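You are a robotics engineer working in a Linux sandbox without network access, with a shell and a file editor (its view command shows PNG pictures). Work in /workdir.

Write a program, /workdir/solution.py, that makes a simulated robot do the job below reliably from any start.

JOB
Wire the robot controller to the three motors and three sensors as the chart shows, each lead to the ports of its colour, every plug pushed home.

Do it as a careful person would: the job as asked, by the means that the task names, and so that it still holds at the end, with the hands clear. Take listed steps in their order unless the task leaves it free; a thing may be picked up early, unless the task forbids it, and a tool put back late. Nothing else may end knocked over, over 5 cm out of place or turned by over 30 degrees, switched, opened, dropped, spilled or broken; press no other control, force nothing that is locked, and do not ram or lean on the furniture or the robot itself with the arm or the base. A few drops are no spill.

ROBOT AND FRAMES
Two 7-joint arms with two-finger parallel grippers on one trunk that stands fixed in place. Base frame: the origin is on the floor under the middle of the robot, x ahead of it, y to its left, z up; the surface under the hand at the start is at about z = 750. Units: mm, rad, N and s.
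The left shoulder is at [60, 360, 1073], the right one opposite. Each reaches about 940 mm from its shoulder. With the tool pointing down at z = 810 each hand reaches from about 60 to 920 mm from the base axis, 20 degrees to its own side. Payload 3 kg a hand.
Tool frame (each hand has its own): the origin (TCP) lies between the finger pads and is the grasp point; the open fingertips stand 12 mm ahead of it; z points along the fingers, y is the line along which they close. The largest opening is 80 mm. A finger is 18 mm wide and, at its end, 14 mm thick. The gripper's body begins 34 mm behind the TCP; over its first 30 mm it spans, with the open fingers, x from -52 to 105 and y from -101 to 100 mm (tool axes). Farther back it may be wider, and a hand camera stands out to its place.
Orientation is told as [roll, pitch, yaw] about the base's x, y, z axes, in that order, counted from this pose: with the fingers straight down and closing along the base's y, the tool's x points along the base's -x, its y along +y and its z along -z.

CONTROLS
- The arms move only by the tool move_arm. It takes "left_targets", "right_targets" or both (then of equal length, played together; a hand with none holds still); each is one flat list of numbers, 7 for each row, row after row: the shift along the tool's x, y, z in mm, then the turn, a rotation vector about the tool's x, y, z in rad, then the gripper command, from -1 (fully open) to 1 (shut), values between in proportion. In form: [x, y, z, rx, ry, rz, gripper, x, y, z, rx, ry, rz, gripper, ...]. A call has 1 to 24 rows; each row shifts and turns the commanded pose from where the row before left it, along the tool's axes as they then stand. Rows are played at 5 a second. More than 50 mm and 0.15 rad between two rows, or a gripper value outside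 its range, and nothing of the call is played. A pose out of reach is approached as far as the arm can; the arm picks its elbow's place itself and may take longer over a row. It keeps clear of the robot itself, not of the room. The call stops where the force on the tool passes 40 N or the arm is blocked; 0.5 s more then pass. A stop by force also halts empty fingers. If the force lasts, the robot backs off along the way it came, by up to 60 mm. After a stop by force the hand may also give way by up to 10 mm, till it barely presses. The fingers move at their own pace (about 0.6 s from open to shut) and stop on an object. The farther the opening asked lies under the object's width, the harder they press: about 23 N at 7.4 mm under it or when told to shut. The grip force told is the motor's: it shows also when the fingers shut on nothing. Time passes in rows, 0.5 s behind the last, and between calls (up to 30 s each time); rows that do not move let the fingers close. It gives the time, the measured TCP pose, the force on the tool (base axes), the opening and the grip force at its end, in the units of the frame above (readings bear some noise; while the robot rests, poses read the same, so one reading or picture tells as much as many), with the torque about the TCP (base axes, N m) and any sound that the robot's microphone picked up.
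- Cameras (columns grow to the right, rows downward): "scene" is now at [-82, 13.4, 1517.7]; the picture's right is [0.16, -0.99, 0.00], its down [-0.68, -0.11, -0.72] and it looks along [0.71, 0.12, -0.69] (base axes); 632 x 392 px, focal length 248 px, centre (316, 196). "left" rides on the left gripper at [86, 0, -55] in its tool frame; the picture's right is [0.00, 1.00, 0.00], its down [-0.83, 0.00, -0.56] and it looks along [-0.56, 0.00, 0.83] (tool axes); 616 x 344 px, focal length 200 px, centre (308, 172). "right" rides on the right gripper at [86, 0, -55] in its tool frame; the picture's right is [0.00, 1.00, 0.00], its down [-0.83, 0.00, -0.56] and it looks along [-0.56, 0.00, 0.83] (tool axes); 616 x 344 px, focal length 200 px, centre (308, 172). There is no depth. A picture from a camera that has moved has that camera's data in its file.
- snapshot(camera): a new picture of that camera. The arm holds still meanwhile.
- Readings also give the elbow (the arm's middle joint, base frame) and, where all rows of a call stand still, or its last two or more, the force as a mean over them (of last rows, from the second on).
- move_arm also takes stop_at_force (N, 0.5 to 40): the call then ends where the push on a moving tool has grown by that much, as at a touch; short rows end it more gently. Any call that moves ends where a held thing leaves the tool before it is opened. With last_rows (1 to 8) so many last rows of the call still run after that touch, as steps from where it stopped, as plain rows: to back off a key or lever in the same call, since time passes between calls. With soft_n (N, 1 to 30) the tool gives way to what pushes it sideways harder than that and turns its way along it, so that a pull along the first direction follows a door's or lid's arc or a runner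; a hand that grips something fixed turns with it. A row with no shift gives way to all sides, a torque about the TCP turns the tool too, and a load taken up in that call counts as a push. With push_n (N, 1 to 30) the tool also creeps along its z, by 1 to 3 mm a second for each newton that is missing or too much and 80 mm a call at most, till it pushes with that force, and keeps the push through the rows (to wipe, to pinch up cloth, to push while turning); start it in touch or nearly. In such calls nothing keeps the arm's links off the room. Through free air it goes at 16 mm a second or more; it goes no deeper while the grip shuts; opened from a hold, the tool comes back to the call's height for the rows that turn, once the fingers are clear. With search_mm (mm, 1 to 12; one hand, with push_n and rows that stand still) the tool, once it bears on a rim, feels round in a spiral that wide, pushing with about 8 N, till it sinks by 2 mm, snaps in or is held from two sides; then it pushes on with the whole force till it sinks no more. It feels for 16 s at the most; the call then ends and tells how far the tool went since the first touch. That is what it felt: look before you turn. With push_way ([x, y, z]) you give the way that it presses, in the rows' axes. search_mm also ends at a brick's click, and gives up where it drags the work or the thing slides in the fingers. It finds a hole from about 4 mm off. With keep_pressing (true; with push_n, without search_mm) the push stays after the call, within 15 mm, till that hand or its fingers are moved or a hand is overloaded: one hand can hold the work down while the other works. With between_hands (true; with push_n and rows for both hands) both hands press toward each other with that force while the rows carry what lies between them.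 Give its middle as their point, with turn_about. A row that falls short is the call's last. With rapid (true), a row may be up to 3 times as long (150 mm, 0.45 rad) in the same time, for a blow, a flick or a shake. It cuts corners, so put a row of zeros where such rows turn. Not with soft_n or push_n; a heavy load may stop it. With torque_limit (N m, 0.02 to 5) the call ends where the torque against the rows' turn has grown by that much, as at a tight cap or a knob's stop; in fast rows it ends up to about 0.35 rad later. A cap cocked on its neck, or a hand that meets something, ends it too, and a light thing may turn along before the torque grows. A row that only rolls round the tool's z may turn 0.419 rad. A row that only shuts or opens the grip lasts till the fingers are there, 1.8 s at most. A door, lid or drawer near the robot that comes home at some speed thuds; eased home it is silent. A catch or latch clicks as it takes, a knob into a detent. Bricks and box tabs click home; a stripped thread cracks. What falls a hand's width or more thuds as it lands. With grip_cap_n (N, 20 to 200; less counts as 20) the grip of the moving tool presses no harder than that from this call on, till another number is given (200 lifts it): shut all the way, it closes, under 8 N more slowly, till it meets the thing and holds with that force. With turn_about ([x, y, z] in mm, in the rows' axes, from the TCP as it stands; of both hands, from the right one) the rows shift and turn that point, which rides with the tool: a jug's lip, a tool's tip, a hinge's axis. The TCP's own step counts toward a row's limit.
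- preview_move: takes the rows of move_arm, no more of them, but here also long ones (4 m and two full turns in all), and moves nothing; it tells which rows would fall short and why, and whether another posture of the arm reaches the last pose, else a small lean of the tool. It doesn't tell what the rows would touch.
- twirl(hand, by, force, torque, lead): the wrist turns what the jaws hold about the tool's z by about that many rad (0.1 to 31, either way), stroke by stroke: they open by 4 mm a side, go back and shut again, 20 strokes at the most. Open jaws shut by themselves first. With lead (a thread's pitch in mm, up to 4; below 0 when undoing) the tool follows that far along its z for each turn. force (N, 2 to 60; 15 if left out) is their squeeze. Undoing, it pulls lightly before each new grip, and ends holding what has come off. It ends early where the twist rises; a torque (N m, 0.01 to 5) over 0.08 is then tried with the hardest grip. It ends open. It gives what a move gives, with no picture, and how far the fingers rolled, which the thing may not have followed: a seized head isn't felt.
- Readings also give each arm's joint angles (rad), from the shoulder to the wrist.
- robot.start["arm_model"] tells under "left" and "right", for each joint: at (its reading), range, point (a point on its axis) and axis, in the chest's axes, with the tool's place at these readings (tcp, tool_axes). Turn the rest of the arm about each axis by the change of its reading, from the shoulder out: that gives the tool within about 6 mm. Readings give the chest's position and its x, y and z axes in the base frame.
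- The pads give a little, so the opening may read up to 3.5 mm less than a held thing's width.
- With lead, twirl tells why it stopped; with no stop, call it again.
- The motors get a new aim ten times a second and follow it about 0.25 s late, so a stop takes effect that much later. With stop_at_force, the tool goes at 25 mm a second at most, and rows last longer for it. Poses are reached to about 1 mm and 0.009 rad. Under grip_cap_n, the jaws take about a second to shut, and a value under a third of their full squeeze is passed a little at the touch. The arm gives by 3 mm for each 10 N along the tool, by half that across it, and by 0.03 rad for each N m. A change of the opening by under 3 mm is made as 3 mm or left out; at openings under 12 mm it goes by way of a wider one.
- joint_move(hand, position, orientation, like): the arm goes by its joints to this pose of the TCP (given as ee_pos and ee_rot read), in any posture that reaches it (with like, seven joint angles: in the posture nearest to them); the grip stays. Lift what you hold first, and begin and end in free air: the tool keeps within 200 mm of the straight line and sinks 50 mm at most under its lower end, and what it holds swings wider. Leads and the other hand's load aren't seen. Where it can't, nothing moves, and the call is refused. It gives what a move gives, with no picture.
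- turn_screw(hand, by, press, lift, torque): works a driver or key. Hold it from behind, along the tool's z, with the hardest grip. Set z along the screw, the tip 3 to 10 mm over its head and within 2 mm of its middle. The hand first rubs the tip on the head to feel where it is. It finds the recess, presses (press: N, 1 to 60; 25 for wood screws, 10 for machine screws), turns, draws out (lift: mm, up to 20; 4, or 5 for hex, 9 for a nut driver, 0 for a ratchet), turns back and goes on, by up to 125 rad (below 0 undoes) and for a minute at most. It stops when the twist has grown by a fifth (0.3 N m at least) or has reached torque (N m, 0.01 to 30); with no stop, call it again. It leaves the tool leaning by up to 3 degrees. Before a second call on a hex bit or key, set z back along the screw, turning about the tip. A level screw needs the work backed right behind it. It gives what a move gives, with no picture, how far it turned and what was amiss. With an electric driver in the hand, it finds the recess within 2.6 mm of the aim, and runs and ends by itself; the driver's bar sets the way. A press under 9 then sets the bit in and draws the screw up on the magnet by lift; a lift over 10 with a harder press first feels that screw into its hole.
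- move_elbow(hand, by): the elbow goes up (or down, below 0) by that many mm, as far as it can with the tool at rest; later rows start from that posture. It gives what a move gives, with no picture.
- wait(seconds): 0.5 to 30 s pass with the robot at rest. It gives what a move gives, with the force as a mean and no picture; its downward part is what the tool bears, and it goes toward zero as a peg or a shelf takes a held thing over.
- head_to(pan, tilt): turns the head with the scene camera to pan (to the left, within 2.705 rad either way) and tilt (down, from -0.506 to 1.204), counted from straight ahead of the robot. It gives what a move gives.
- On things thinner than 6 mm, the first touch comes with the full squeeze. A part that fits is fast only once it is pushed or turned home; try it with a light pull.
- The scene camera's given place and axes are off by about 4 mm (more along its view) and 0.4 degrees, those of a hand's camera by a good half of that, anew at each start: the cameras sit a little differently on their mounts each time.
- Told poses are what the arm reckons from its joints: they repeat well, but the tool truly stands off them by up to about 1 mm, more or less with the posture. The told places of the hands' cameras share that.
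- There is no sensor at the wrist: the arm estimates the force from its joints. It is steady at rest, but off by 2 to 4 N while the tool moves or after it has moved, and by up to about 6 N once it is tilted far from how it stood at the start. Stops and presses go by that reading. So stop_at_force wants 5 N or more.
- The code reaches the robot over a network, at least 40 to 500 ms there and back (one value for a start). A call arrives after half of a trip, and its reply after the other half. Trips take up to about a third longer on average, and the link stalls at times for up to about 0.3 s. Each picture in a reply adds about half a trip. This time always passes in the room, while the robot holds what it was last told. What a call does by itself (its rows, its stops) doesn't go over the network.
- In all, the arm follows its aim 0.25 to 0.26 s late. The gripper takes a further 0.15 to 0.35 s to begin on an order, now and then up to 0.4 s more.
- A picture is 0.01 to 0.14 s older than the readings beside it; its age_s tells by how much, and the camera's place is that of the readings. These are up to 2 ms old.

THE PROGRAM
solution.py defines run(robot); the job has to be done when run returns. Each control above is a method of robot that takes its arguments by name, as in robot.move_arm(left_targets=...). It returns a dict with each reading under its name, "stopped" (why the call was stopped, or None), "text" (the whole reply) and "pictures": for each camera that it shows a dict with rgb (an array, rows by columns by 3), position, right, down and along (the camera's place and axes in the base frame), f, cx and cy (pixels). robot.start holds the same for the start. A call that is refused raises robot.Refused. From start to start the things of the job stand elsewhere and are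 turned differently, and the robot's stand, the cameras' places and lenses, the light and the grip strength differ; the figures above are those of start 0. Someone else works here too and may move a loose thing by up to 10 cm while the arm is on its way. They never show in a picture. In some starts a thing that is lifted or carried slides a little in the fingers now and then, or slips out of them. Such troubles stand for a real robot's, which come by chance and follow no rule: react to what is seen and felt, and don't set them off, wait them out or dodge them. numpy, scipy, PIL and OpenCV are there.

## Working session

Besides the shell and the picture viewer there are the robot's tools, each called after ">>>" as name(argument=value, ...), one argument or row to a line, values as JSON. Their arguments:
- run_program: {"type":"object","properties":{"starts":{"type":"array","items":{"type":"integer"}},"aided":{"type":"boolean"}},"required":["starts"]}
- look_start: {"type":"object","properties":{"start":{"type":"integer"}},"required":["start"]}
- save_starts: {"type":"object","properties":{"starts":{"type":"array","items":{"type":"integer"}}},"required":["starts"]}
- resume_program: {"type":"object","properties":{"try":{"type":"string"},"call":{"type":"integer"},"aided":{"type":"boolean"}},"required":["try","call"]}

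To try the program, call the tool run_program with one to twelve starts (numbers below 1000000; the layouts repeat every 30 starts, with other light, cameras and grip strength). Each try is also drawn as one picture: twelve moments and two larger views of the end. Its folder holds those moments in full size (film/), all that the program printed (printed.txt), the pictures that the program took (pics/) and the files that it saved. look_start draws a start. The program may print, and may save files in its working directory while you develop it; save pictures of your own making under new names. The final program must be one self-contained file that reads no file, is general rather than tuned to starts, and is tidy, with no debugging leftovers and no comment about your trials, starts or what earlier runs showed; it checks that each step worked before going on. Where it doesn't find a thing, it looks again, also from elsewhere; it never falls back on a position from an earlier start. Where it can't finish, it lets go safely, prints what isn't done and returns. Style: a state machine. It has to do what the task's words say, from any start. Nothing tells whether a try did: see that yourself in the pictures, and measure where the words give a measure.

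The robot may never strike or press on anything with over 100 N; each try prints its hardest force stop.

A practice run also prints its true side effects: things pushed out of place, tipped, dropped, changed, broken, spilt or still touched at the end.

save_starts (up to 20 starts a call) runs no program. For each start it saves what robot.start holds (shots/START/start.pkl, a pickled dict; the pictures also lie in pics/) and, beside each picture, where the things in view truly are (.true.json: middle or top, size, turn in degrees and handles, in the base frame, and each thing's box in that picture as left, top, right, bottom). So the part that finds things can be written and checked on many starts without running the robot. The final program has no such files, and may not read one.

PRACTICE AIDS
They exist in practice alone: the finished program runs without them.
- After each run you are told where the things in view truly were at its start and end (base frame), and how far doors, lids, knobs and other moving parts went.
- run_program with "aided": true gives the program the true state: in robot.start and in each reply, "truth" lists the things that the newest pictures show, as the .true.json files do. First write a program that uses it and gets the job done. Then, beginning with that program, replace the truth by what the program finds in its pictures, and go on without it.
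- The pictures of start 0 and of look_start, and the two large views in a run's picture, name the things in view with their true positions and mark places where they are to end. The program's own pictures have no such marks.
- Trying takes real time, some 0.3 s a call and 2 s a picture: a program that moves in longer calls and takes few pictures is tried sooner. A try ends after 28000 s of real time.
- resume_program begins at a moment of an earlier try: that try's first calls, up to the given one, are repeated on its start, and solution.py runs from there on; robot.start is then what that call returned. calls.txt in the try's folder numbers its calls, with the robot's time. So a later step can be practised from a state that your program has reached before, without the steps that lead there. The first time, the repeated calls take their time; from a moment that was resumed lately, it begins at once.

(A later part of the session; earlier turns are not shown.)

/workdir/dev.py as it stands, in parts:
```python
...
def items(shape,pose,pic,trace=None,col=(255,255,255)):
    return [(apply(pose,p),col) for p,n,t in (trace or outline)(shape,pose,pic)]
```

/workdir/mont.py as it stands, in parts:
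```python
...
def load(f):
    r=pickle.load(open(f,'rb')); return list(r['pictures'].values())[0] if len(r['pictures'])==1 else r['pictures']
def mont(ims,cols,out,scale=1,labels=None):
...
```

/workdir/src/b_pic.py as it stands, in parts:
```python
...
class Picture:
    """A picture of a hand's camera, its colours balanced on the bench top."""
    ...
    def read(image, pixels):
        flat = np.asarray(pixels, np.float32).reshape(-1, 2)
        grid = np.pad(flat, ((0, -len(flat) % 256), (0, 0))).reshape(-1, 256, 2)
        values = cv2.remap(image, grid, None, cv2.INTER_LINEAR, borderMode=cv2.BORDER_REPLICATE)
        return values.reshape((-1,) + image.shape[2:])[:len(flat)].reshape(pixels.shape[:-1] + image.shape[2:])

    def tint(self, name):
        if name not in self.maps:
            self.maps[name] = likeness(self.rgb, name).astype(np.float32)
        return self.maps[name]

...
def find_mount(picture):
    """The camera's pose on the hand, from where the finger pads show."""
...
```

```bash
cd /workdir && ls && cat src/a_base.py && cat src/b_pic.py
```

```text
ba.py
dev.py
geo.py
lib0.py
mont.py
pics
runs
shots
solution.py
src
start0
v
"""Wire a robot controller to three motors and three sensors.

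Lengths are mm, angles rad, poses 4 x 4 matrices in the base frame. The frame of a plug
has x toward its nose and y across its wide side; that of a port has x into it and z up.
"""
from collections import namedtuple
from dataclasses import dataclass, field
from itertools import product

import cv2
import numpy as np
from scipy.ndimage import gaussian_filter1d, uniform_filter1d
from scipy.spatial.transform import Rotation

COLOURS = ("red", "yellow", "blue")
BENCH_Z = 750.0
PORT_Z = BENCH_Z + 45.4


# ---------------------------------------------------------------- geometry

def frame(position=(0, 0, 0), turn=None):
    pose = np.eye(4)
    pose[:3, 3] = position
    if turn is not None:
        pose[:3, :3] = turn
    return pose


def euler(roll=0.0, pitch=0.0, yaw=0.0):
    return Rotation.from_euler("xyz", [roll, pitch, yaw]).as_matrix()


def twist(step):
    """The pose made of a shift (first three) and a rotation vector (last three)."""
    return frame(step[:3], Rotation.from_rotvec(step[3:]).as_matrix())


def untwist(pose):
    return np.r_[pose[:3, 3], Rotation.from_matrix(pose[:3, :3]).as_rotvec()]


def invert(pose):
    return frame(-pose[:3, :3].T @ pose[:3, 3], pose[:3, :3].T)


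def apply(pose, points):
    return np.asarray(points, float) @ pose[:3, :3].T + pose[:3, 3]


def shifted(pose, shift):
    """The pose moved along the base axes."""
    return frame(shift) @ pose


def heading(pose):
    return np.arctan2(pose[1, 0], pose[0, 0])


def ramp(value, low, high):
    return np.clip((value - low) / (high - low), 0.0, 1.0)


def box(xs, ys, zs):
    return np.array(list(product(xs, ys, zs)), float)


FINGERS_DOWN = np.diag([-1.0, 1.0, -1.0])


def hand_pose(position, yaw=0.0, lean=0.0):
    """A tool pose whose fingers lean forward from straight down."""
    return frame(position, euler(0, -lean, yaw) @ FINGERS_DOWN)


# ---------------------------------------------------------------- pictures

MOUNT = frame([85.6, 0, -54.8], np.array([[0, 1, 0], [-0.8275, 0, -0.5615], [-0.5615, 0, 0.8275]]).T)
BENCH_RGB = np.array([0.6, 1.0, 0.85])


def likeness(rgb, tint):
    """From 0 to 1: how much balanced pixels look like that tint."""
    r, g, b = rgb[..., 0], rgb[..., 1], rgb[..., 2]
    top = np.maximum(np.maximum(r, g), b)
    scale = top + 0.1
    if tint == "red":
        return ramp((r - np.maximum(g, b)) / scale, 0.12, 0.4)
    if tint == "yellow":
        return ramp(np.minimum(g - b, 2.5 * (r - 0.8 * g)) / scale, 0.2, 0.45) * ramp(g / scale, 0.45, 0.6)
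    if tint == "blue":
        return ramp(np.minimum(b - g, 2.5 * (g - r)) / scale, 0.08, 0.3)
    if tint == "bench":
        return ramp(np.minimum(g - r, 4 * (g - 0.9 * b), ) / scale, 0.12, 0.25) * ramp((g - b) / scale, 0.35, 0.25)
    spread = (top - np.minimum(np.minimum(r, g), b)) / scale
    if tint == "black":
        return ramp(top, 0.85, 0.55) * ramp(spread, 0.36, 0.22)
    if tint == "hole":
        return ramp(top, 0.8, 0.4)
    raise ValueError(tint)


def finger_parts(opening):
    """Convex pieces of the two fingers, in the tool frame."""
    parts = []
    for side in (-1, 1):
        def span(near, far):
            return side * (opening / 2 + near), side * (opening / 2 + far)
        waist, knee = box((-9, 9), span(10, 16), [-7]), box((-10.5, 10.5), span(14, 28), [-24])
        parts += [box((-9, 9), span(0, 15), (-7, 12)), np.vstack([waist, knee]),
                  np.vstack([knee, box((-11, 11), span(13, 28), [-40])])]
    return parts


class Picture:
    """A picture of a hand's camera, its colours balanced on the bench top."""

    def __init__(self, shot, mount, opening):
        told = frame(shot["position"], np.array([shot["right"], shot["down"], shot["along"]], float).T)
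        self.tool = told @ invert(MOUNT)
        self.opening = opening
        self.focal = shot["f"]
        self.centre = np.array([shot["cx"], shot["cy"]]) - 0.5
        rgb = np.asarray(shot["rgb"], np.float32)[..., :3]
        r, g, b = rgb[..., 0], rgb[..., 1], rgb[..., 2]
        green = (g > 1.25 * r) & (g > 0.98 * b) & (g > 30)
        bench = np.median(rgb[green], axis=0) if green.sum() > 500 else 125 * BENCH_RGB
        self.rgb = rgb * (BENCH_RGB / bench).astype(np.float32)
        self.maps = {}
        self.set_mount(mount)

    def set_mount(self, mount):
        self.pose = self.tool @ mount
        self.view = invert(self.pose)
        self.place = self.pose[:3, 3]
        hidden = np.zeros(self.rgb.shape[:2], np.uint8)
        for part in finger_parts(self.opening) + [box((-2, 19), (-100, 100), [-42, -50])]:
            corners = self.project(apply(self.tool, part))
            cv2.fillConvexPoly(hidden, cv2.convexHull(np.round(corners).astype(np.int32)), 1)
        self.hidden = cv2.dilate(hidden, np.ones((5, 5), np.uint8))

    def project(self, points):
        local = apply(self.view, points)
        return self.centre + self.focal * local[..., :2] / np.maximum(local[..., 2:], 1.0)

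    @staticmethod
    def read(image, pixels):
        flat = np.asarray(pixels, np.float32).reshape(-1, 2)
        grid = np.pad(flat, ((0, -len(flat) % 256), (0, 0))).reshape(-1, 256, 2)
        values = cv2.remap(image, grid, None, cv2.INTER_LINEAR, borderMode=cv2.BORDER_REPLICATE)
        return values.reshape((-1,) + image.shape[2:])[:len(flat)].reshape(pixels.shape[:-1] + image.shape[2:])

    def tint(self, name):
        if name not in self.maps:
            self.maps[name] = likeness(self.rgb, name).astype(np.float32)
        return self.maps[name]

    def shows(self, points):
        """Which points lie in the picture and are not behind the hand."""
        pixels = self.project(points)
        size = np.array(self.rgb.shape[1::-1])
        inside = np.all((pixels > 2) & (pixels < size - 3), axis=-1)
        local = apply(invert(self.tool), points)
        between = (np.abs(local[..., 1]) < self.opening / 2 + 1.5) & (local[..., 2] > -15) & (local[..., 0] > -60)
        return inside & (between | (self.read(self.hidden, pixels) == 0))

    def amount(self, name, points):
        return self.read(self.tint(name), self.project(points))


# ---------------------------------------------------------------- fitting shapes to edges

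Part = namedtuple("Part", "points tint")
Fit = namedtuple("Fit", "pose support")
STEP_PX = 0.5


def hull_of(picture, points):
    """Indices and pixels of the outline's corners, and the outward normal of each side."""
    pixels = picture.project(points)
    order = cv2.convexHull(pixels.astype(np.float32), returnPoints=False).ravel()
    corners = pixels[order]
    sides = np.roll(corners, -1, axis=0) - corners
    lengths = np.maximum(np.linalg.norm(sides, axis=1), 1e-9)
    return order, corners, np.c_[sides[:, 1], -sides[:, 0]] / lengths[:, None], lengths


def depth_inside(hull, pixels):
    _, corners, normals, _ = hull
    return -np.max(np.einsum("nkc,kc->nk", pixels[:, None] - corners, normals), axis=1)


def outline(shape, pose, picture):
    """For each tinted part: visible points of its outline (shape frame) and their normals."""
    hulls = [hull_of(picture, apply(pose, part.points)) for part in shape]
    eye = apply(invert(pose), picture.place)
    gaps = [max(part.points[:, 0].min() - eye[0], eye[0] - part.points[:, 0].max()) for part in shape]
    for part, (order, _, normals, lengths), gap in zip(shape, hulls, gaps):
        if part.tint is None:
            continue
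        ends = np.r_[0, np.cumsum(lengths)]
        along = np.linspace(0, ends[-1], int(np.clip(ends[-1] / 1.5, 12, 90)), endpoint=False)
        side = np.searchsorted(ends, along, "right") - 1
        share = ((along - ends[side]) / lengths[side])[:, None]
        points = part.points[order[side]] * (1 - share) + part.points[np.roll(order, -1)[side]] * share
        world = apply(pose, points)
        keep = picture.shows(world)
        for hull, other_gap in zip(hulls, gaps):
            if other_gap < gap:
                keep &= depth_inside(hull, picture.project(world)) < -0.7
        if keep.any():
            yield points[keep], normals[side][keep], part.tint


def find_edges(picture, pixels, normals, tint, reach):
    """How far along each normal the tint ends (px), and how clearly."""
    offsets = np.arange(-reach - 3, reach + 3.01, STEP_PX)
    profile = picture.read(picture.rgb, pixels[:, None] + offsets[:, None] * normals[:, None])
    slope = np.linalg.norm(gaussian_filter1d(profile, 1.3, axis=1, order=1), axis=2)
    inside = uniform_filter1d(likeness(profile, tint), 3, axis=1)
    drop = np.roll(inside, 4, axis=1) - np.roll(inside, -4, axis=1)
    peak = (slope >= np.roll(slope, 1, axis=1)) & (slope > np.roll(slope, -1, axis=1)) & (np.abs(offsets) <= reach)
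    score = peak * np.maximum(drop, 0) * np.sqrt(slope / slope.max(axis=1, keepdims=True).clip(1e-6))
    best = np.argmax(score * (1 - 0.4 * (offsets / (reach + 3)) ** 2), axis=1)
    rows = np.arange(len(pixels))
    before, at, after = (slope[rows, (best + k) % len(offsets)] for k in (-1, 0, 1))
    fine = 0.5 * (before - after) / np.minimum(before - 2 * at + after, -1e-9)
    return offsets[best] + STEP_PX * np.clip(fine, -1, 1), ramp(score[rows, best], 0.15, 0.5)


def fit(shape, start, pictures, spread, reaches=(5, 4, 3, 2, 2), trace=outline, prior=None):
    """Refine a shape's pose on the edges in the pictures.

    spread: how far the pose may lie off the prior, along and about the shape's own axes.
    The support of the result is the share of its outline that lies on an edge.
    """
    pose, support = start, 0.0
    back = invert(start if prior is None else prior)
    stiffness = np.diag(1 / np.square(spread, dtype=float))
    for reach in reaches:
        slopes, misses, weights = [], [], []
        for picture in pictures:
            for points, normals, tint in trace(shape, pose, picture):
                world = apply(pose, points)
                miss, weight = find_edges(picture, picture.project(world), normals, tint, reach)
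                local = apply(picture.view, world)
                pull = np.c_[normals, -np.sum(normals * local[:, :2], axis=1) / local[:, 2]]
                pull = (pull * picture.focal / local[:, 2:]) @ (picture.view @ pose)[:3, :3]
                slopes.append(np.c_[pull, np.cross(points, pull)])
                misses.append(miss)
                weights.append(weight)
        if not slopes:
            return Fit(pose, 0.0)
        slope, miss, weight = np.vstack(slopes), np.concatenate(misses), np.concatenate(weights)
        step, off = np.zeros(6), untwist(back @ pose)
        for width in np.linspace(reach, reach / 4, 5):
            trust = weight / (1 + ((miss - slope @ step) / width) ** 2) ** 2
            step = np.linalg.solve(slope.T @ (slope * trust[:, None]) + stiffness,
                                   slope.T @ (trust * miss) - stiffness @ off)
        pose = pose @ twist(step)
        support = float(np.mean(weight * (np.abs(miss - slope @ step) < 1.0)))
    return Fit(pose, support)


# ---------------------------------------------------------------- the hand cameras' true mounts

PAD_EDGES = np.array([[[-8.5, 0.5, -6.5], [-8.5, 7.4, -6.5]], [[-8.5, 7.4, -6.5], [8.5, 7.6, -6.5]],
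                      [[8.5, 8.6, -6.5], [8.5, 9.0, 11.0]], [[8.5, 9.0, 11.0], [8.5, 1.5, 11.0]]])


def pad_outline(_, pose, picture):
    """The straight edges of the black finger pads, in the tool frame."""
    for side, (first, last) in product((-1, 1), PAD_EDGES):
        points = (np.linspace(first, last, 14)[2:-2] + [0, picture.opening / 2, 0]) * [1, side, 1]
        pixels = picture.project(apply(pose, points))
        along = (pixels[-1] - pixels[0]) / np.linalg.norm(pixels[-1] - pixels[0])
        yield points, np.tile(side * np.array([-along[1], along[0]]), (len(points), 1)), "black"


def find_mount(picture):
    """The camera's pose on the hand, from where the finger pads show."""
    tries = [fit(None, picture.tool @ frame(MOUNT[:3, :3] @ [right, down, 0]), [picture],
                 [3, 3, 3, 0.004, 0.004, 0.004], (8, 6, 4, 3, 2, 2), pad_outline, picture.tool)
             for right, down in product((-3, 0, 3), repeat=2)]
    best = max(tries, key=lambda result: result.support)
    return Fit(invert(best.pose) @ picture.pose, best.support)
```

```bash
cd /workdir && cat lib0.py mont.py geo.py dev.py; ls runs; ls shots/0; ls shots/0/pics
```

```text
import numpy as np, pickle, time
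from scipy.spatial.transform import Rotation as Rot
R0=np.diag([-1.,1.,-1.])
def rpy(r): return Rot.from_euler('xyz',r).as_matrix()@R0
def pose(rep,h): return np.array(rep[h+'_ee_pos'],float), rpy(rep[h+'_ee_rot'])
def ori(yaw=0,pitch=0,roll=0):
    return Rot.from_euler('z',yaw,degrees=True).as_matrix()@Rot.from_euler('x',roll,degrees=True).as_matrix()@Rot.from_euler('y',-pitch,degrees=True).as_matrix()@R0
class B:
    def __init__(s,robot):
        s.r=robot; s.rep=robot.start; s.g={'left':-1,'right':-1}; s.n=0
        s.cmd={h:pose(s.rep,h) for h in s.g}
    def rows(s,h,p,R,g,step=45,astep=0.13,frm=None):
        p0,Ra=frm or pose(s.rep,h)
        p=np.array(p,float)
        rv=Rot.from_matrix(Ra.T@R).as_rotvec()
        n=int(max(1,np.ceil(np.linalg.norm(p-p0)/step),np.ceil(np.linalg.norm(rv)/astep)))
        out=[];Rc=Ra
        for i in range(n):
            out.append(list(Rc.T@((p-p0)/n))+list(rv/n)+[g]); Rc=Rc@Rot.from_rotvec(rv/n).as_matrix()
        return out
    def go(s,h,p,R,g=None,step=45,**kw):
        if g is None: g=s.g[h]
        s.g[h]=g
        rows=s.rows(h,p,R,g,step)
        for i in range(0,len(rows),24):
            t=time.time()
            s.rep=s.r.move_arm(**{h+'_targets':[float(v) for r in rows[i:i+24] for v in r]},**kw)
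        q,Q=pose(s.rep,h)
        print('go',h,np.round(p,1),'err',np.round(q-p,2),np.round(Rot.from_matrix(Q@R.T).as_rotvec(),4),'F',s.rep[h+'_contact_force'],'w',s.rep[h+'_width'],s.rep['stopped'],'t',s.rep['time'],list(s.rep['pictures']),round(time.time()-t,1))
        return s.rep
    def snap(s,cam,name=None):
        t=time.time()
        s.rep=s.r.snapshot(camera=cam) if False else s.rep
        r=s.r.snapshot(camera=cam)
        if name: pickle.dump(r,open(name+'.pkl','wb'))
        return r
    def save(s,name,rep=None):
        pickle.dump(rep or s.rep,open(name+'.pkl','wb'))
    def rel(b,h,d,g,n=1,**kw):
        p,R=pose(b.rep,h)
        if 'push_way' in kw: kw['push_way']=[float(v) for v in R.T@np.array(kw['push_way'],float)]
        b.rep=b.r.move_arm(**{h+'_targets':([float(v) for v in R.T@np.array(d,float)/n]+[0,0,0,g])*n},**kw)
        b.g[h]=g; kw.pop('push_way',0)
        b.show(h,f'rel {d} {kw}')
    def show(b,h,tag):
        r=b.rep
        print(tag,r[h+'_ee_pos'],r[h+'_ee_rot'],'F',r[h+'_contact_force'],r[h+'_width'],r[h+'_finger_force'],r['time'],[l for l in r['text'].split('\n') if not l.startswith(('left_e','left_c','left_f','left_w','left_j','left joints','right_e','right_c','right_f','right_w','right_j','right joints','chest','head pan','time'))])
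    def tr(b,h,name,save=None):
        r=b.snap(h,save)
        print('   truth',[(t['centre'],t['yaw']+90,t['tilt']) for t in (r['truth']['things'] if isinstance(r['truth'],dict) else r['truth']) if t['name'].startswith(name+' plug')])
G=lambda w: 1-w/40
import pickle, cv2, numpy as np, sys
def load(f):
    r=pickle.load(open(f,'rb')); return list(r['pictures'].values())[0] if len(r['pictures'])==1 else r['pictures']
def mont(ims,cols,out,scale=1,labels=None):
    L=[]
    for i,im in enumerate(ims):
        im=cv2.resize(np.ascontiguousarray(im),None,fx=scale,fy=scale,interpolation=cv2.INTER_CUBIC)
        if labels is not None: cv2.putText(im,str(labels[i]),(5,20),0,0.6,(255,0,255),2)
        L.append(im)
    H=max(i.shape[0] for i in L);W=max(i.shape[1] for i in L)
    L=[np.pad(i,((0,H-i.shape[0]),(0,W-i.shape[1]),(0,0))) for i in L]
    while len(L)%cols: L.append(np.zeros_like(L[0]))
    M=np.vstack([np.hstack(L[i:i+cols]) for i in range(0,len(L),cols)])
    cv2.imwrite(out,M[:,:,::-1])
import numpy as np, cv2
def proj(p,X):
    d=np.asarray(X,float)-p['position']; z=d@p['along']
    return np.stack([p['cx']+p['f']*(d@p['right'])/z,p['cy']+p['f']*(d@p['down'])/z],-1)
def ray(p,u,v):
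    r=p['along']+p['right']*(u-p['cx'])/p['f']+p['down']*(v-p['cy'])/p['f']; return r/np.linalg.norm(r)
def tri(obs):
    A=np.zeros((3,3));b=np.zeros(3)
    for p,u,v in obs:
        r=ray(p,u,v);M=np.eye(3)-np.outer(r,r);A+=M;b+=M@p['position']
    return np.linalg.solve(A,b)
def rect(p,o,eu,ev,W,H,res):
    u,v=np.meshgrid(np.arange(W)*res,np.arange(H)*res)
    X=np.asarray(o,float)+u[...,None]*np.asarray(eu,float)+v[...,None]*np.asarray(ev,float)
    q=(proj(p,X)-0.5).astype(np.float32)
    return cv2.remap(p['rgb'],q[...,0],q[...,1],cv2.INTER_CUBIC)
import glob, pickle, json, numpy as np, cv2
from mont import mont
def src(names=None):
    return ''.join(open(f).read() for f in sorted(glob.glob('/workdir/src/*.py')))
exec(src())
np.set_printoptions(precision=2,suppress=True,linewidth=200)
def show(pic,items,centre=None,half=(40,30),zoom=6,gam=0.8):
    """items: list of (world points, colour); crop about centre, flipped upright"""
    im=(np.clip(pic.rgb/1.9,0,1)**gam*255).astype(np.uint8)
    if centre is None: x0=y0=0; H,W=im.shape[:2]
    else:
        c=pic.project(centre).astype(int); W,H=2*half[0],2*half[1]
        x0=int(np.clip(c[0]-half[0],0,616-W)); y0=int(np.clip(c[1]-half[1],0,344-H))
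    im=cv2.resize(im[y0:y0+H,x0:x0+W],None,fx=zoom,fy=zoom,interpolation=cv2.INTER_CUBIC)
    for X,col in items:
        for q in (pic.project(X).reshape(-1,2)+0.5-[x0,y0])*zoom-0.5:
            cv2.circle(im,tuple(np.round(q).astype(int).tolist()),1 if zoom>2 else 0,col,-1)
    return np.ascontiguousarray(im[::-1,::-1])
def items(shape,pose,pic,trace=None,col=(255,255,255)):
    return [(apply(pose,p),col) for p,n,t in (trace or outline)(shape,pose,pic)]
003_start0
004_start0
005_start0
006_start0
007_start0
008_start0
009_start0
010_start1
010_start12
010_start2
010_start23
010_start25
pics
start.pkl
000_left.json
000_left.png
000_left.true.json
000_right.json
000_right.png
000_right.true.json
000_scene.json
000_scene.png
000_scene.true.json
```

```bash
cd /workdir && python - <<'E'
import re
s=open('src/b_pic.py').read()
old=s[s.index('PAD_EDGES = '):s.index('def pad_outline')]
new='''PAD_EDGES = np.array([[[-9.68, 0.52, -4.64], [-9.81, 7.41, -4.75]], [[-8.5, 7.95, -5.78], [8.5, 7.97, -5.79]],
                      [[8.94, 9.41, -6.49], [8.73, 9.38, 11.0]], [[8.34, 8.83, 10.23], [7.67, 1.51, 10.58]]])


'''
open('src/b_pic.py','w').write(s.replace(old,new))
E
python - <<'E'
import pickle,cv2,numpy as np
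from mont import mont
S=pickle.load(open('/workdir/runs/010_start2/survey.pkl','rb'))
print([(s['tag'],s['hand']) for s in S])
mont([s['pic']['rgb'][::-1,::-1] for s in S if s['tag']!='cal'],2,'/workdir/v/a.png',1.3,[s['tag']+s['hand'] for s in S if s['tag']!='cal'])
print(S[0]['truth'])
E
```

```text
[('top', 'left'), ('top', 'left'), ('rig', 'left'), ('rig', 'left'), ('cal', 'left'), ('cal', 'left'), ('top', 'right'), ('top', 'right'), ('rig', 'right'), ('rig', 'right'), ('cal', 'right'), ('cal', 'right')]
[{'name': 'red motor lead', 'centre': [525.0, 314.0, 754.0], 'corners': [[438.0, 300.0, 752.0], [623.0, 290.0, 757.0], [630.0, 340.0, 757.0], [439.0, 332.0, 752.0]], 'top_z': 757.0}, {'name': 'red motor plug', 'centre': [654.0, 339.0, 757.0], 'size': [18.0, 15.0, 50.0], 'yaw': -92.0, 'tilt': 90, 'foot_top_z': [750.0, 765.0]}, {'name': 'red motor plug', 'centre': [646.0, 292.0, 758.0], 'size': [18.0, 15.0, 50.0], 'yaw': -86.0, 'tilt': 90, 'foot_top_z': [750.0, 765.0]}, {'name': 'yellow motor lead', 'centre': [558.0, 252.0, 754.0], 'corners': [[648.0, 199.0, 757.0], [659.0, 241.0, 758.0], [477.0, 292.0, 757.0], [469.0, 265.0, 759.0]], 'top_z': 759.0}, {'name': 'yellow motor plug', 'centre': [682.0, 234.0, 757.0], 'size': [18.0, 15.0, 50.0], 'yaw': -108.0, 'tilt': 90, 'foot_top_z': [750.0, 765.0]}, {'name': 'yellow motor plug', 'centre': [671.0, 191.0, 757.0], 'size': [18.0, 15.0, 50.0], 'yaw': -110.0, 'tilt': 90, 'foot_top_z': [750.0, 765.0]}, {'name': 'blue motor lead', 'centre': [571.0, 5.0, 757.0], 'corners': [[503.0, -51.0, 757.0], [666.0, 37.0, 760.0], [650.0, 74.0, 757.0], [487.0, -23.0, 763.0]], 'top_z': 763.0}, {'name': 'blue motor plug', 'centre': [670.0, 87.0, 757.0], 'size': [18.0, 15.0, 50.0], 'yaw': -57.0, 'tilt': 90, 'foot_top_z': [750.0, 765.0]}, {'name':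 'blue motor plug', 'centre': [686.0, 51.0, 759.0], 'size': [18.0, 15.0, 50.0], 'yaw': -57.0, 'tilt': 86, 'foot_top_z': [749.0, 768.0]}, {'name': 'red sensor lead', 'centre': [529.0, -55.0, 755.0], 'corners': [[445.0, -92.0, 752.0], [633.0, -54.0, 758.0], [619.0, 0.0, 758.0], [443.0, -59.0, 752.0]], 'top_z': 760.0}, {'name': 'red sensor plug', 'centre': [643.0, 8.0, 758.0], 'size': [15.0, 15.0, 51.0], 'yaw': -70.0, 'tilt': 89, 'foot_top_z': [750.0, 766.0]}, {'name': 'red sensor plug', 'centre': [657.0, -48.0, 758.0], 'size': [15.0, 15.0, 51.0], 'yaw': -76.0, 'tilt': 89, 'foot_top_z': [750.0, 766.0]}, {'name': 'yellow sensor lead', 'centre': [621.0, -37.0, 754.0], 'corners': [[713.0, -82.0, 757.0], [725.0, -39.0, 757.0], [542.0, -1.0, 753.0], [528.0, -32.0, 756.0]], 'top_z': 757.0}, {'name': 'yellow sensor plug', 'centre': [748.0, -46.0, 757.0], 'size': [15.0, 15.0, 51.0], 'yaw': -106.0, 'tilt': 90, 'foot_top_z': [750.0, 765.0]}, {'name': 'yellow sensor plug', 'centre': [737.0, -88.0, 757.0], 'size': [15.0, 15.0, 51.0], 'yaw': -105.0, 'tilt': 90, 'foot_top_z': [750.0, 765.0]}, {'name': 'blue sensor lead', 'centre': [564.0, -279.0, 753.0], 'corners': [[485.0, -326.0, 752.0], [666.0, -263.0, 757.0], [650.0, -222.0, 757.0], [478.0, -293.0, 752.0]], 'top_z': 757.0}]
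```

View /workdir/v/a.png

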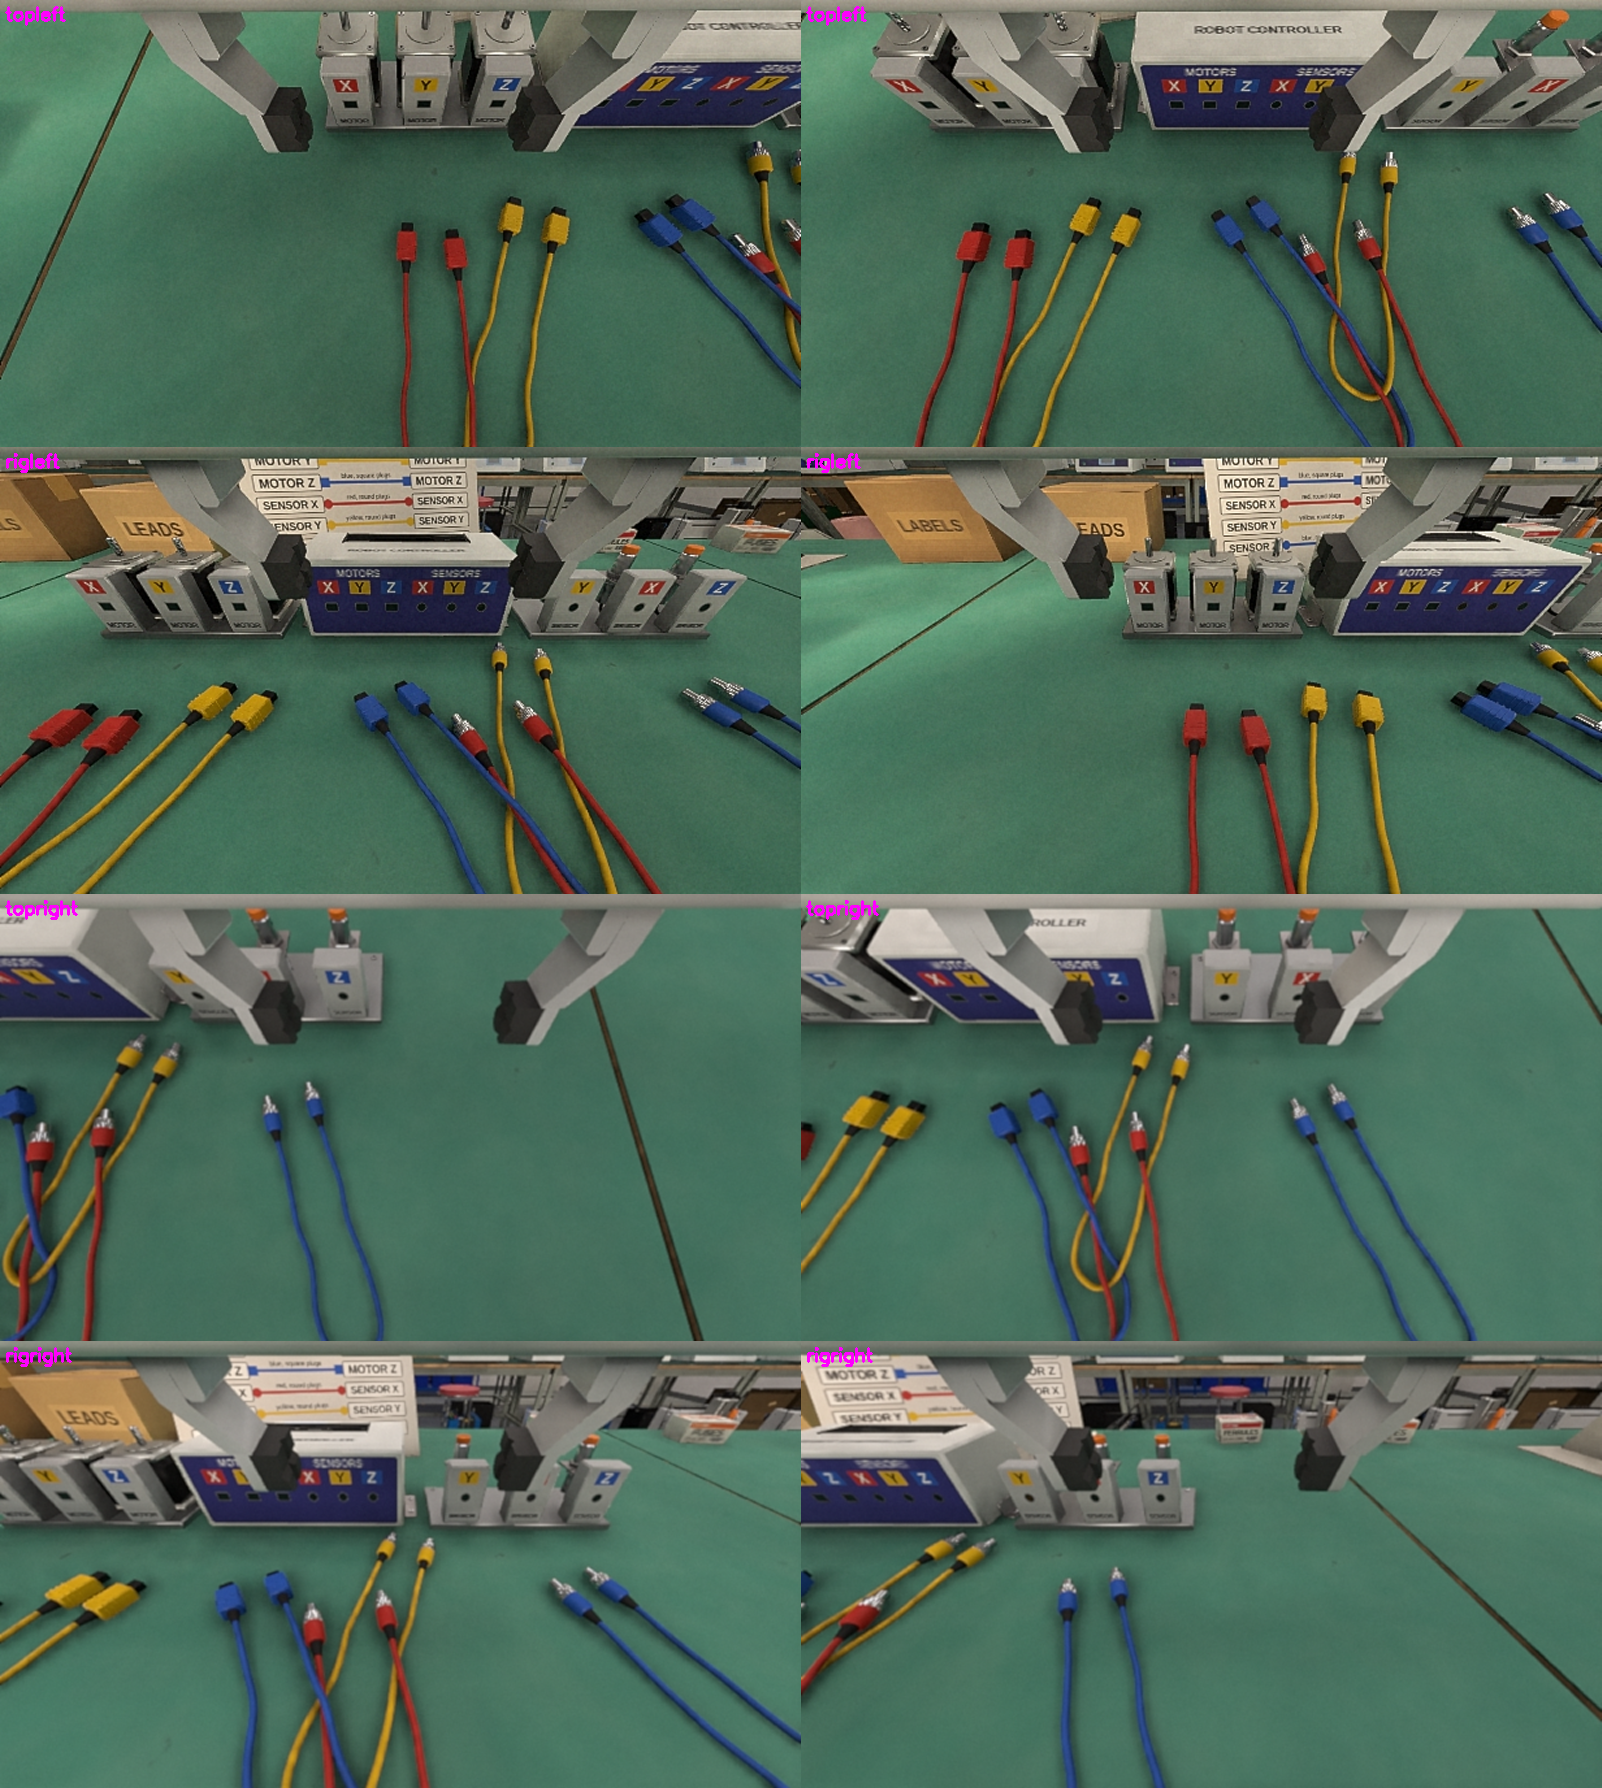

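```bash
cd /workdir && cat >> dev.py <<'E'
def survey(st):
    import glob
    d=glob.glob(f'/workdir/runs/010_start{st}/survey.pkl')[0]
    S=pickle.load(open(d,'rb'))
    s0=pickle.load(open(f'/workdir/shots/{st}/start.pkl','rb'))
    mounts={h:find_mount(Picture(s0['pictures'][h],MOUNT,80.0)).pose for h in ('left','right')}
    for s in S: s['P']=Picture(s['pic'],mounts[s['hand']],s['read'][s['hand']+'_width'])
    return S
def tintmap(p):
    im=np.zeros(p.rgb.shape,np.float32)
    for n,c in dict(red=(255,0,0),yellow=(255,255,0),blue=(0,100,255),bench=(0,90,0),black=(120,0,120)).items():
        im+=p.tint(n)[...,None]*np.array(c)
    im[p.hidden>0]=im[p.hidden>0]*0.5+60
    return np.ascontiguousarray(np.clip(im,0,255).astype(np.uint8)[::-1,::-1])
E
python - <<'E'
from dev import *
ims=[]
for st in (1,2,12,23,25):
    S=survey(st)
    for i in (1,7):
        ims.append(tintmap(S[i]['P']))
mont(ims,2,'v/a.png',1.1)
E
```

```text
(no output)
```

View /workdir/v/a.png

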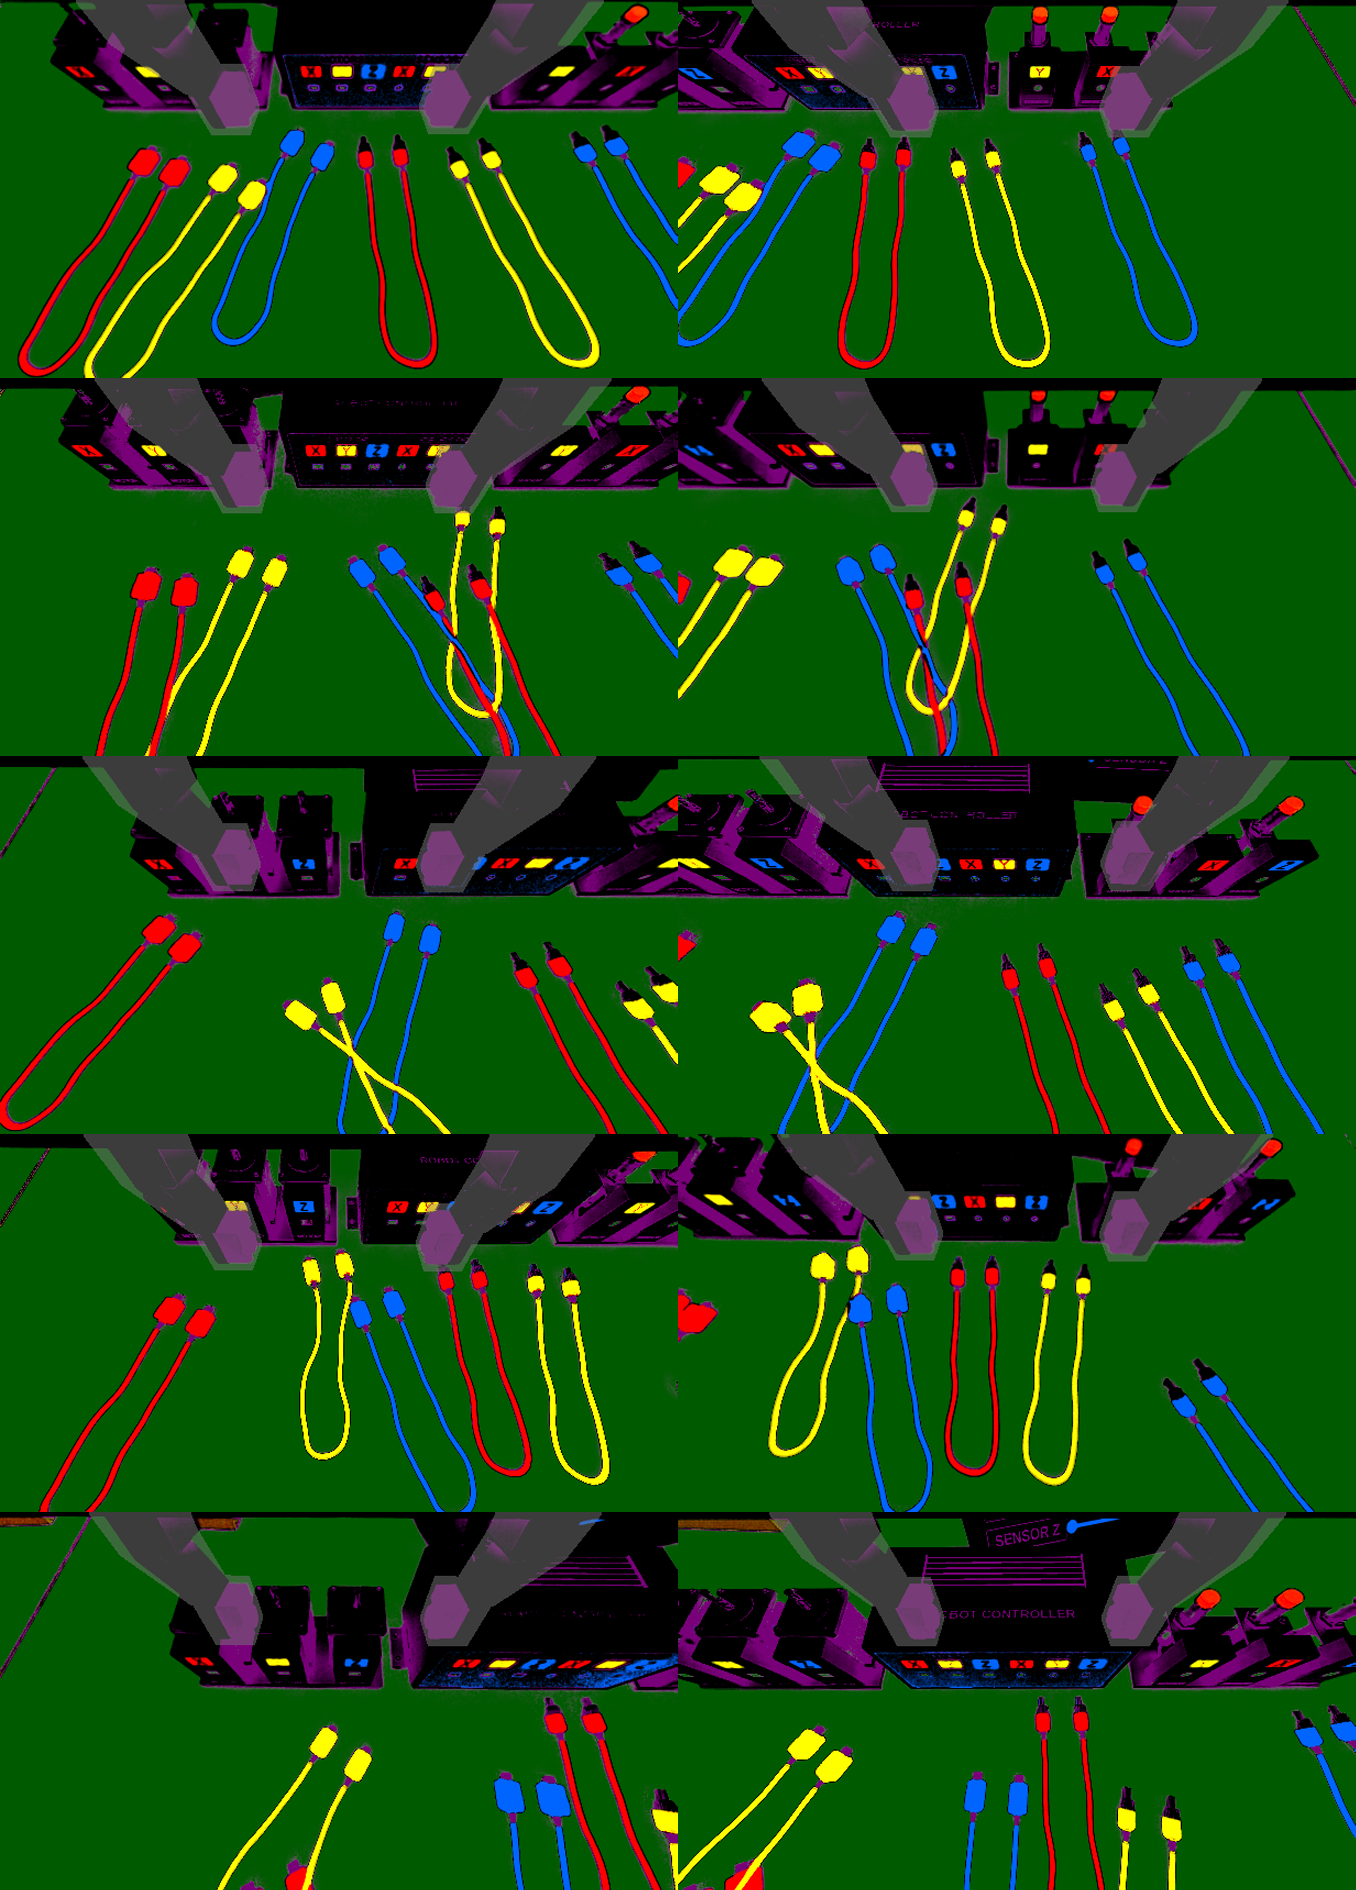

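```bash
cd /workdir && cat runs/008_start0/printed.txt | cut -c1-260 | grep -i truth; python - <<'E'
from dev import *
from mont import load
ims=[];lab=[]
for n in ('red','blu'):
    for i in (1,2,3,5):
        ims.append(load(f'runs/008_start0/{n}{i}.pkl')['rgb'][::-1,::-1]); lab.append(f'{n}{i}')
mont(ims,2,'v/a.png',1.25,lab)
E
ls runs/008_start0 runs/008_start0/film
```

```text
   truth [([731.0, 85.0, 757.0], 17.0, 90), ([744.0, 43.0, 757.0], 17.0, 90)]
   truth [([731.0, 84.0, 757.0], 17.0, 90), ([744.0, 43.0, 757.0], 17.0, 90)]
   truth [([753.0, 88.0, 795.0], 1.0, 90), ([757.0, 42.0, 757.0], 13.0, 90)]
   truth [([765.0, 87.0, 795.0], 0.0, 89), ([763.0, 40.0, 757.0], 9.0, 90)]
   truth [([781.0, 89.0, 795.0], 0.0, 90), ([769.0, 38.0, 757.0], 5.0, 90)]
   truth [([780.0, 89.0, 795.0], 0.0, 91), ([769.0, 38.0, 757.0], 5.0, 90)]
   truth [([780.0, 89.0, 795.0], 0.0, 90), ([769.0, 38.0, 757.0], 5.0, 90)]
   truth [([680.0, 180.0, 757.0], -25.0, 90), ([661.0, 140.0, 757.0], -25.0, 90)]
   truth [([680.0, 179.0, 758.0], -25.0, 90), ([661.0, 140.0, 757.0], -25.0, 90)]
   truth [([752.0, 121.0, 795.0], 0.0, 90), ([715.0, 56.0, 757.0], -37.0, 90)]
   truth [([765.0, 122.0, 795.0], 0.0, 90), ([715.0, 56.0, 757.0], -37.0, 90)]
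   truth [([780.0, 122.0, 795.0], 0.0, 90), ([715.0, 56.0, 757.0], -37.0, 90)]
   truth [([780.0, 122.0, 795.0], 0.0, 90), ([715.0, 56.0, 757.0], -37.0, 90)]
   truth [([780.0, 122.0, 795.0], 0.0, 90), ([715.0, 56.0, 757.0], -37.0, 90)]
runs/008_start0:
blu0.pkl
blu1.pkl
blu2.pkl
blu3.pkl
blu4.pkl
blu5.pkl
calls.txt
film
film.png
pics
printed.txt
red0.pkl
red1.pkl
red2.pkl
red3.pkl
red4.pkl
red5.pkl
solution.py

runs/008_start0/film:
00_0s.png
01_6s.png
02_11s.png
03_16s.png
04_22s.png
05_28s.png
06_40s.png
07_45s.png
08_51s.png
09_57s.png
10_63s.png
11_67s.png
```

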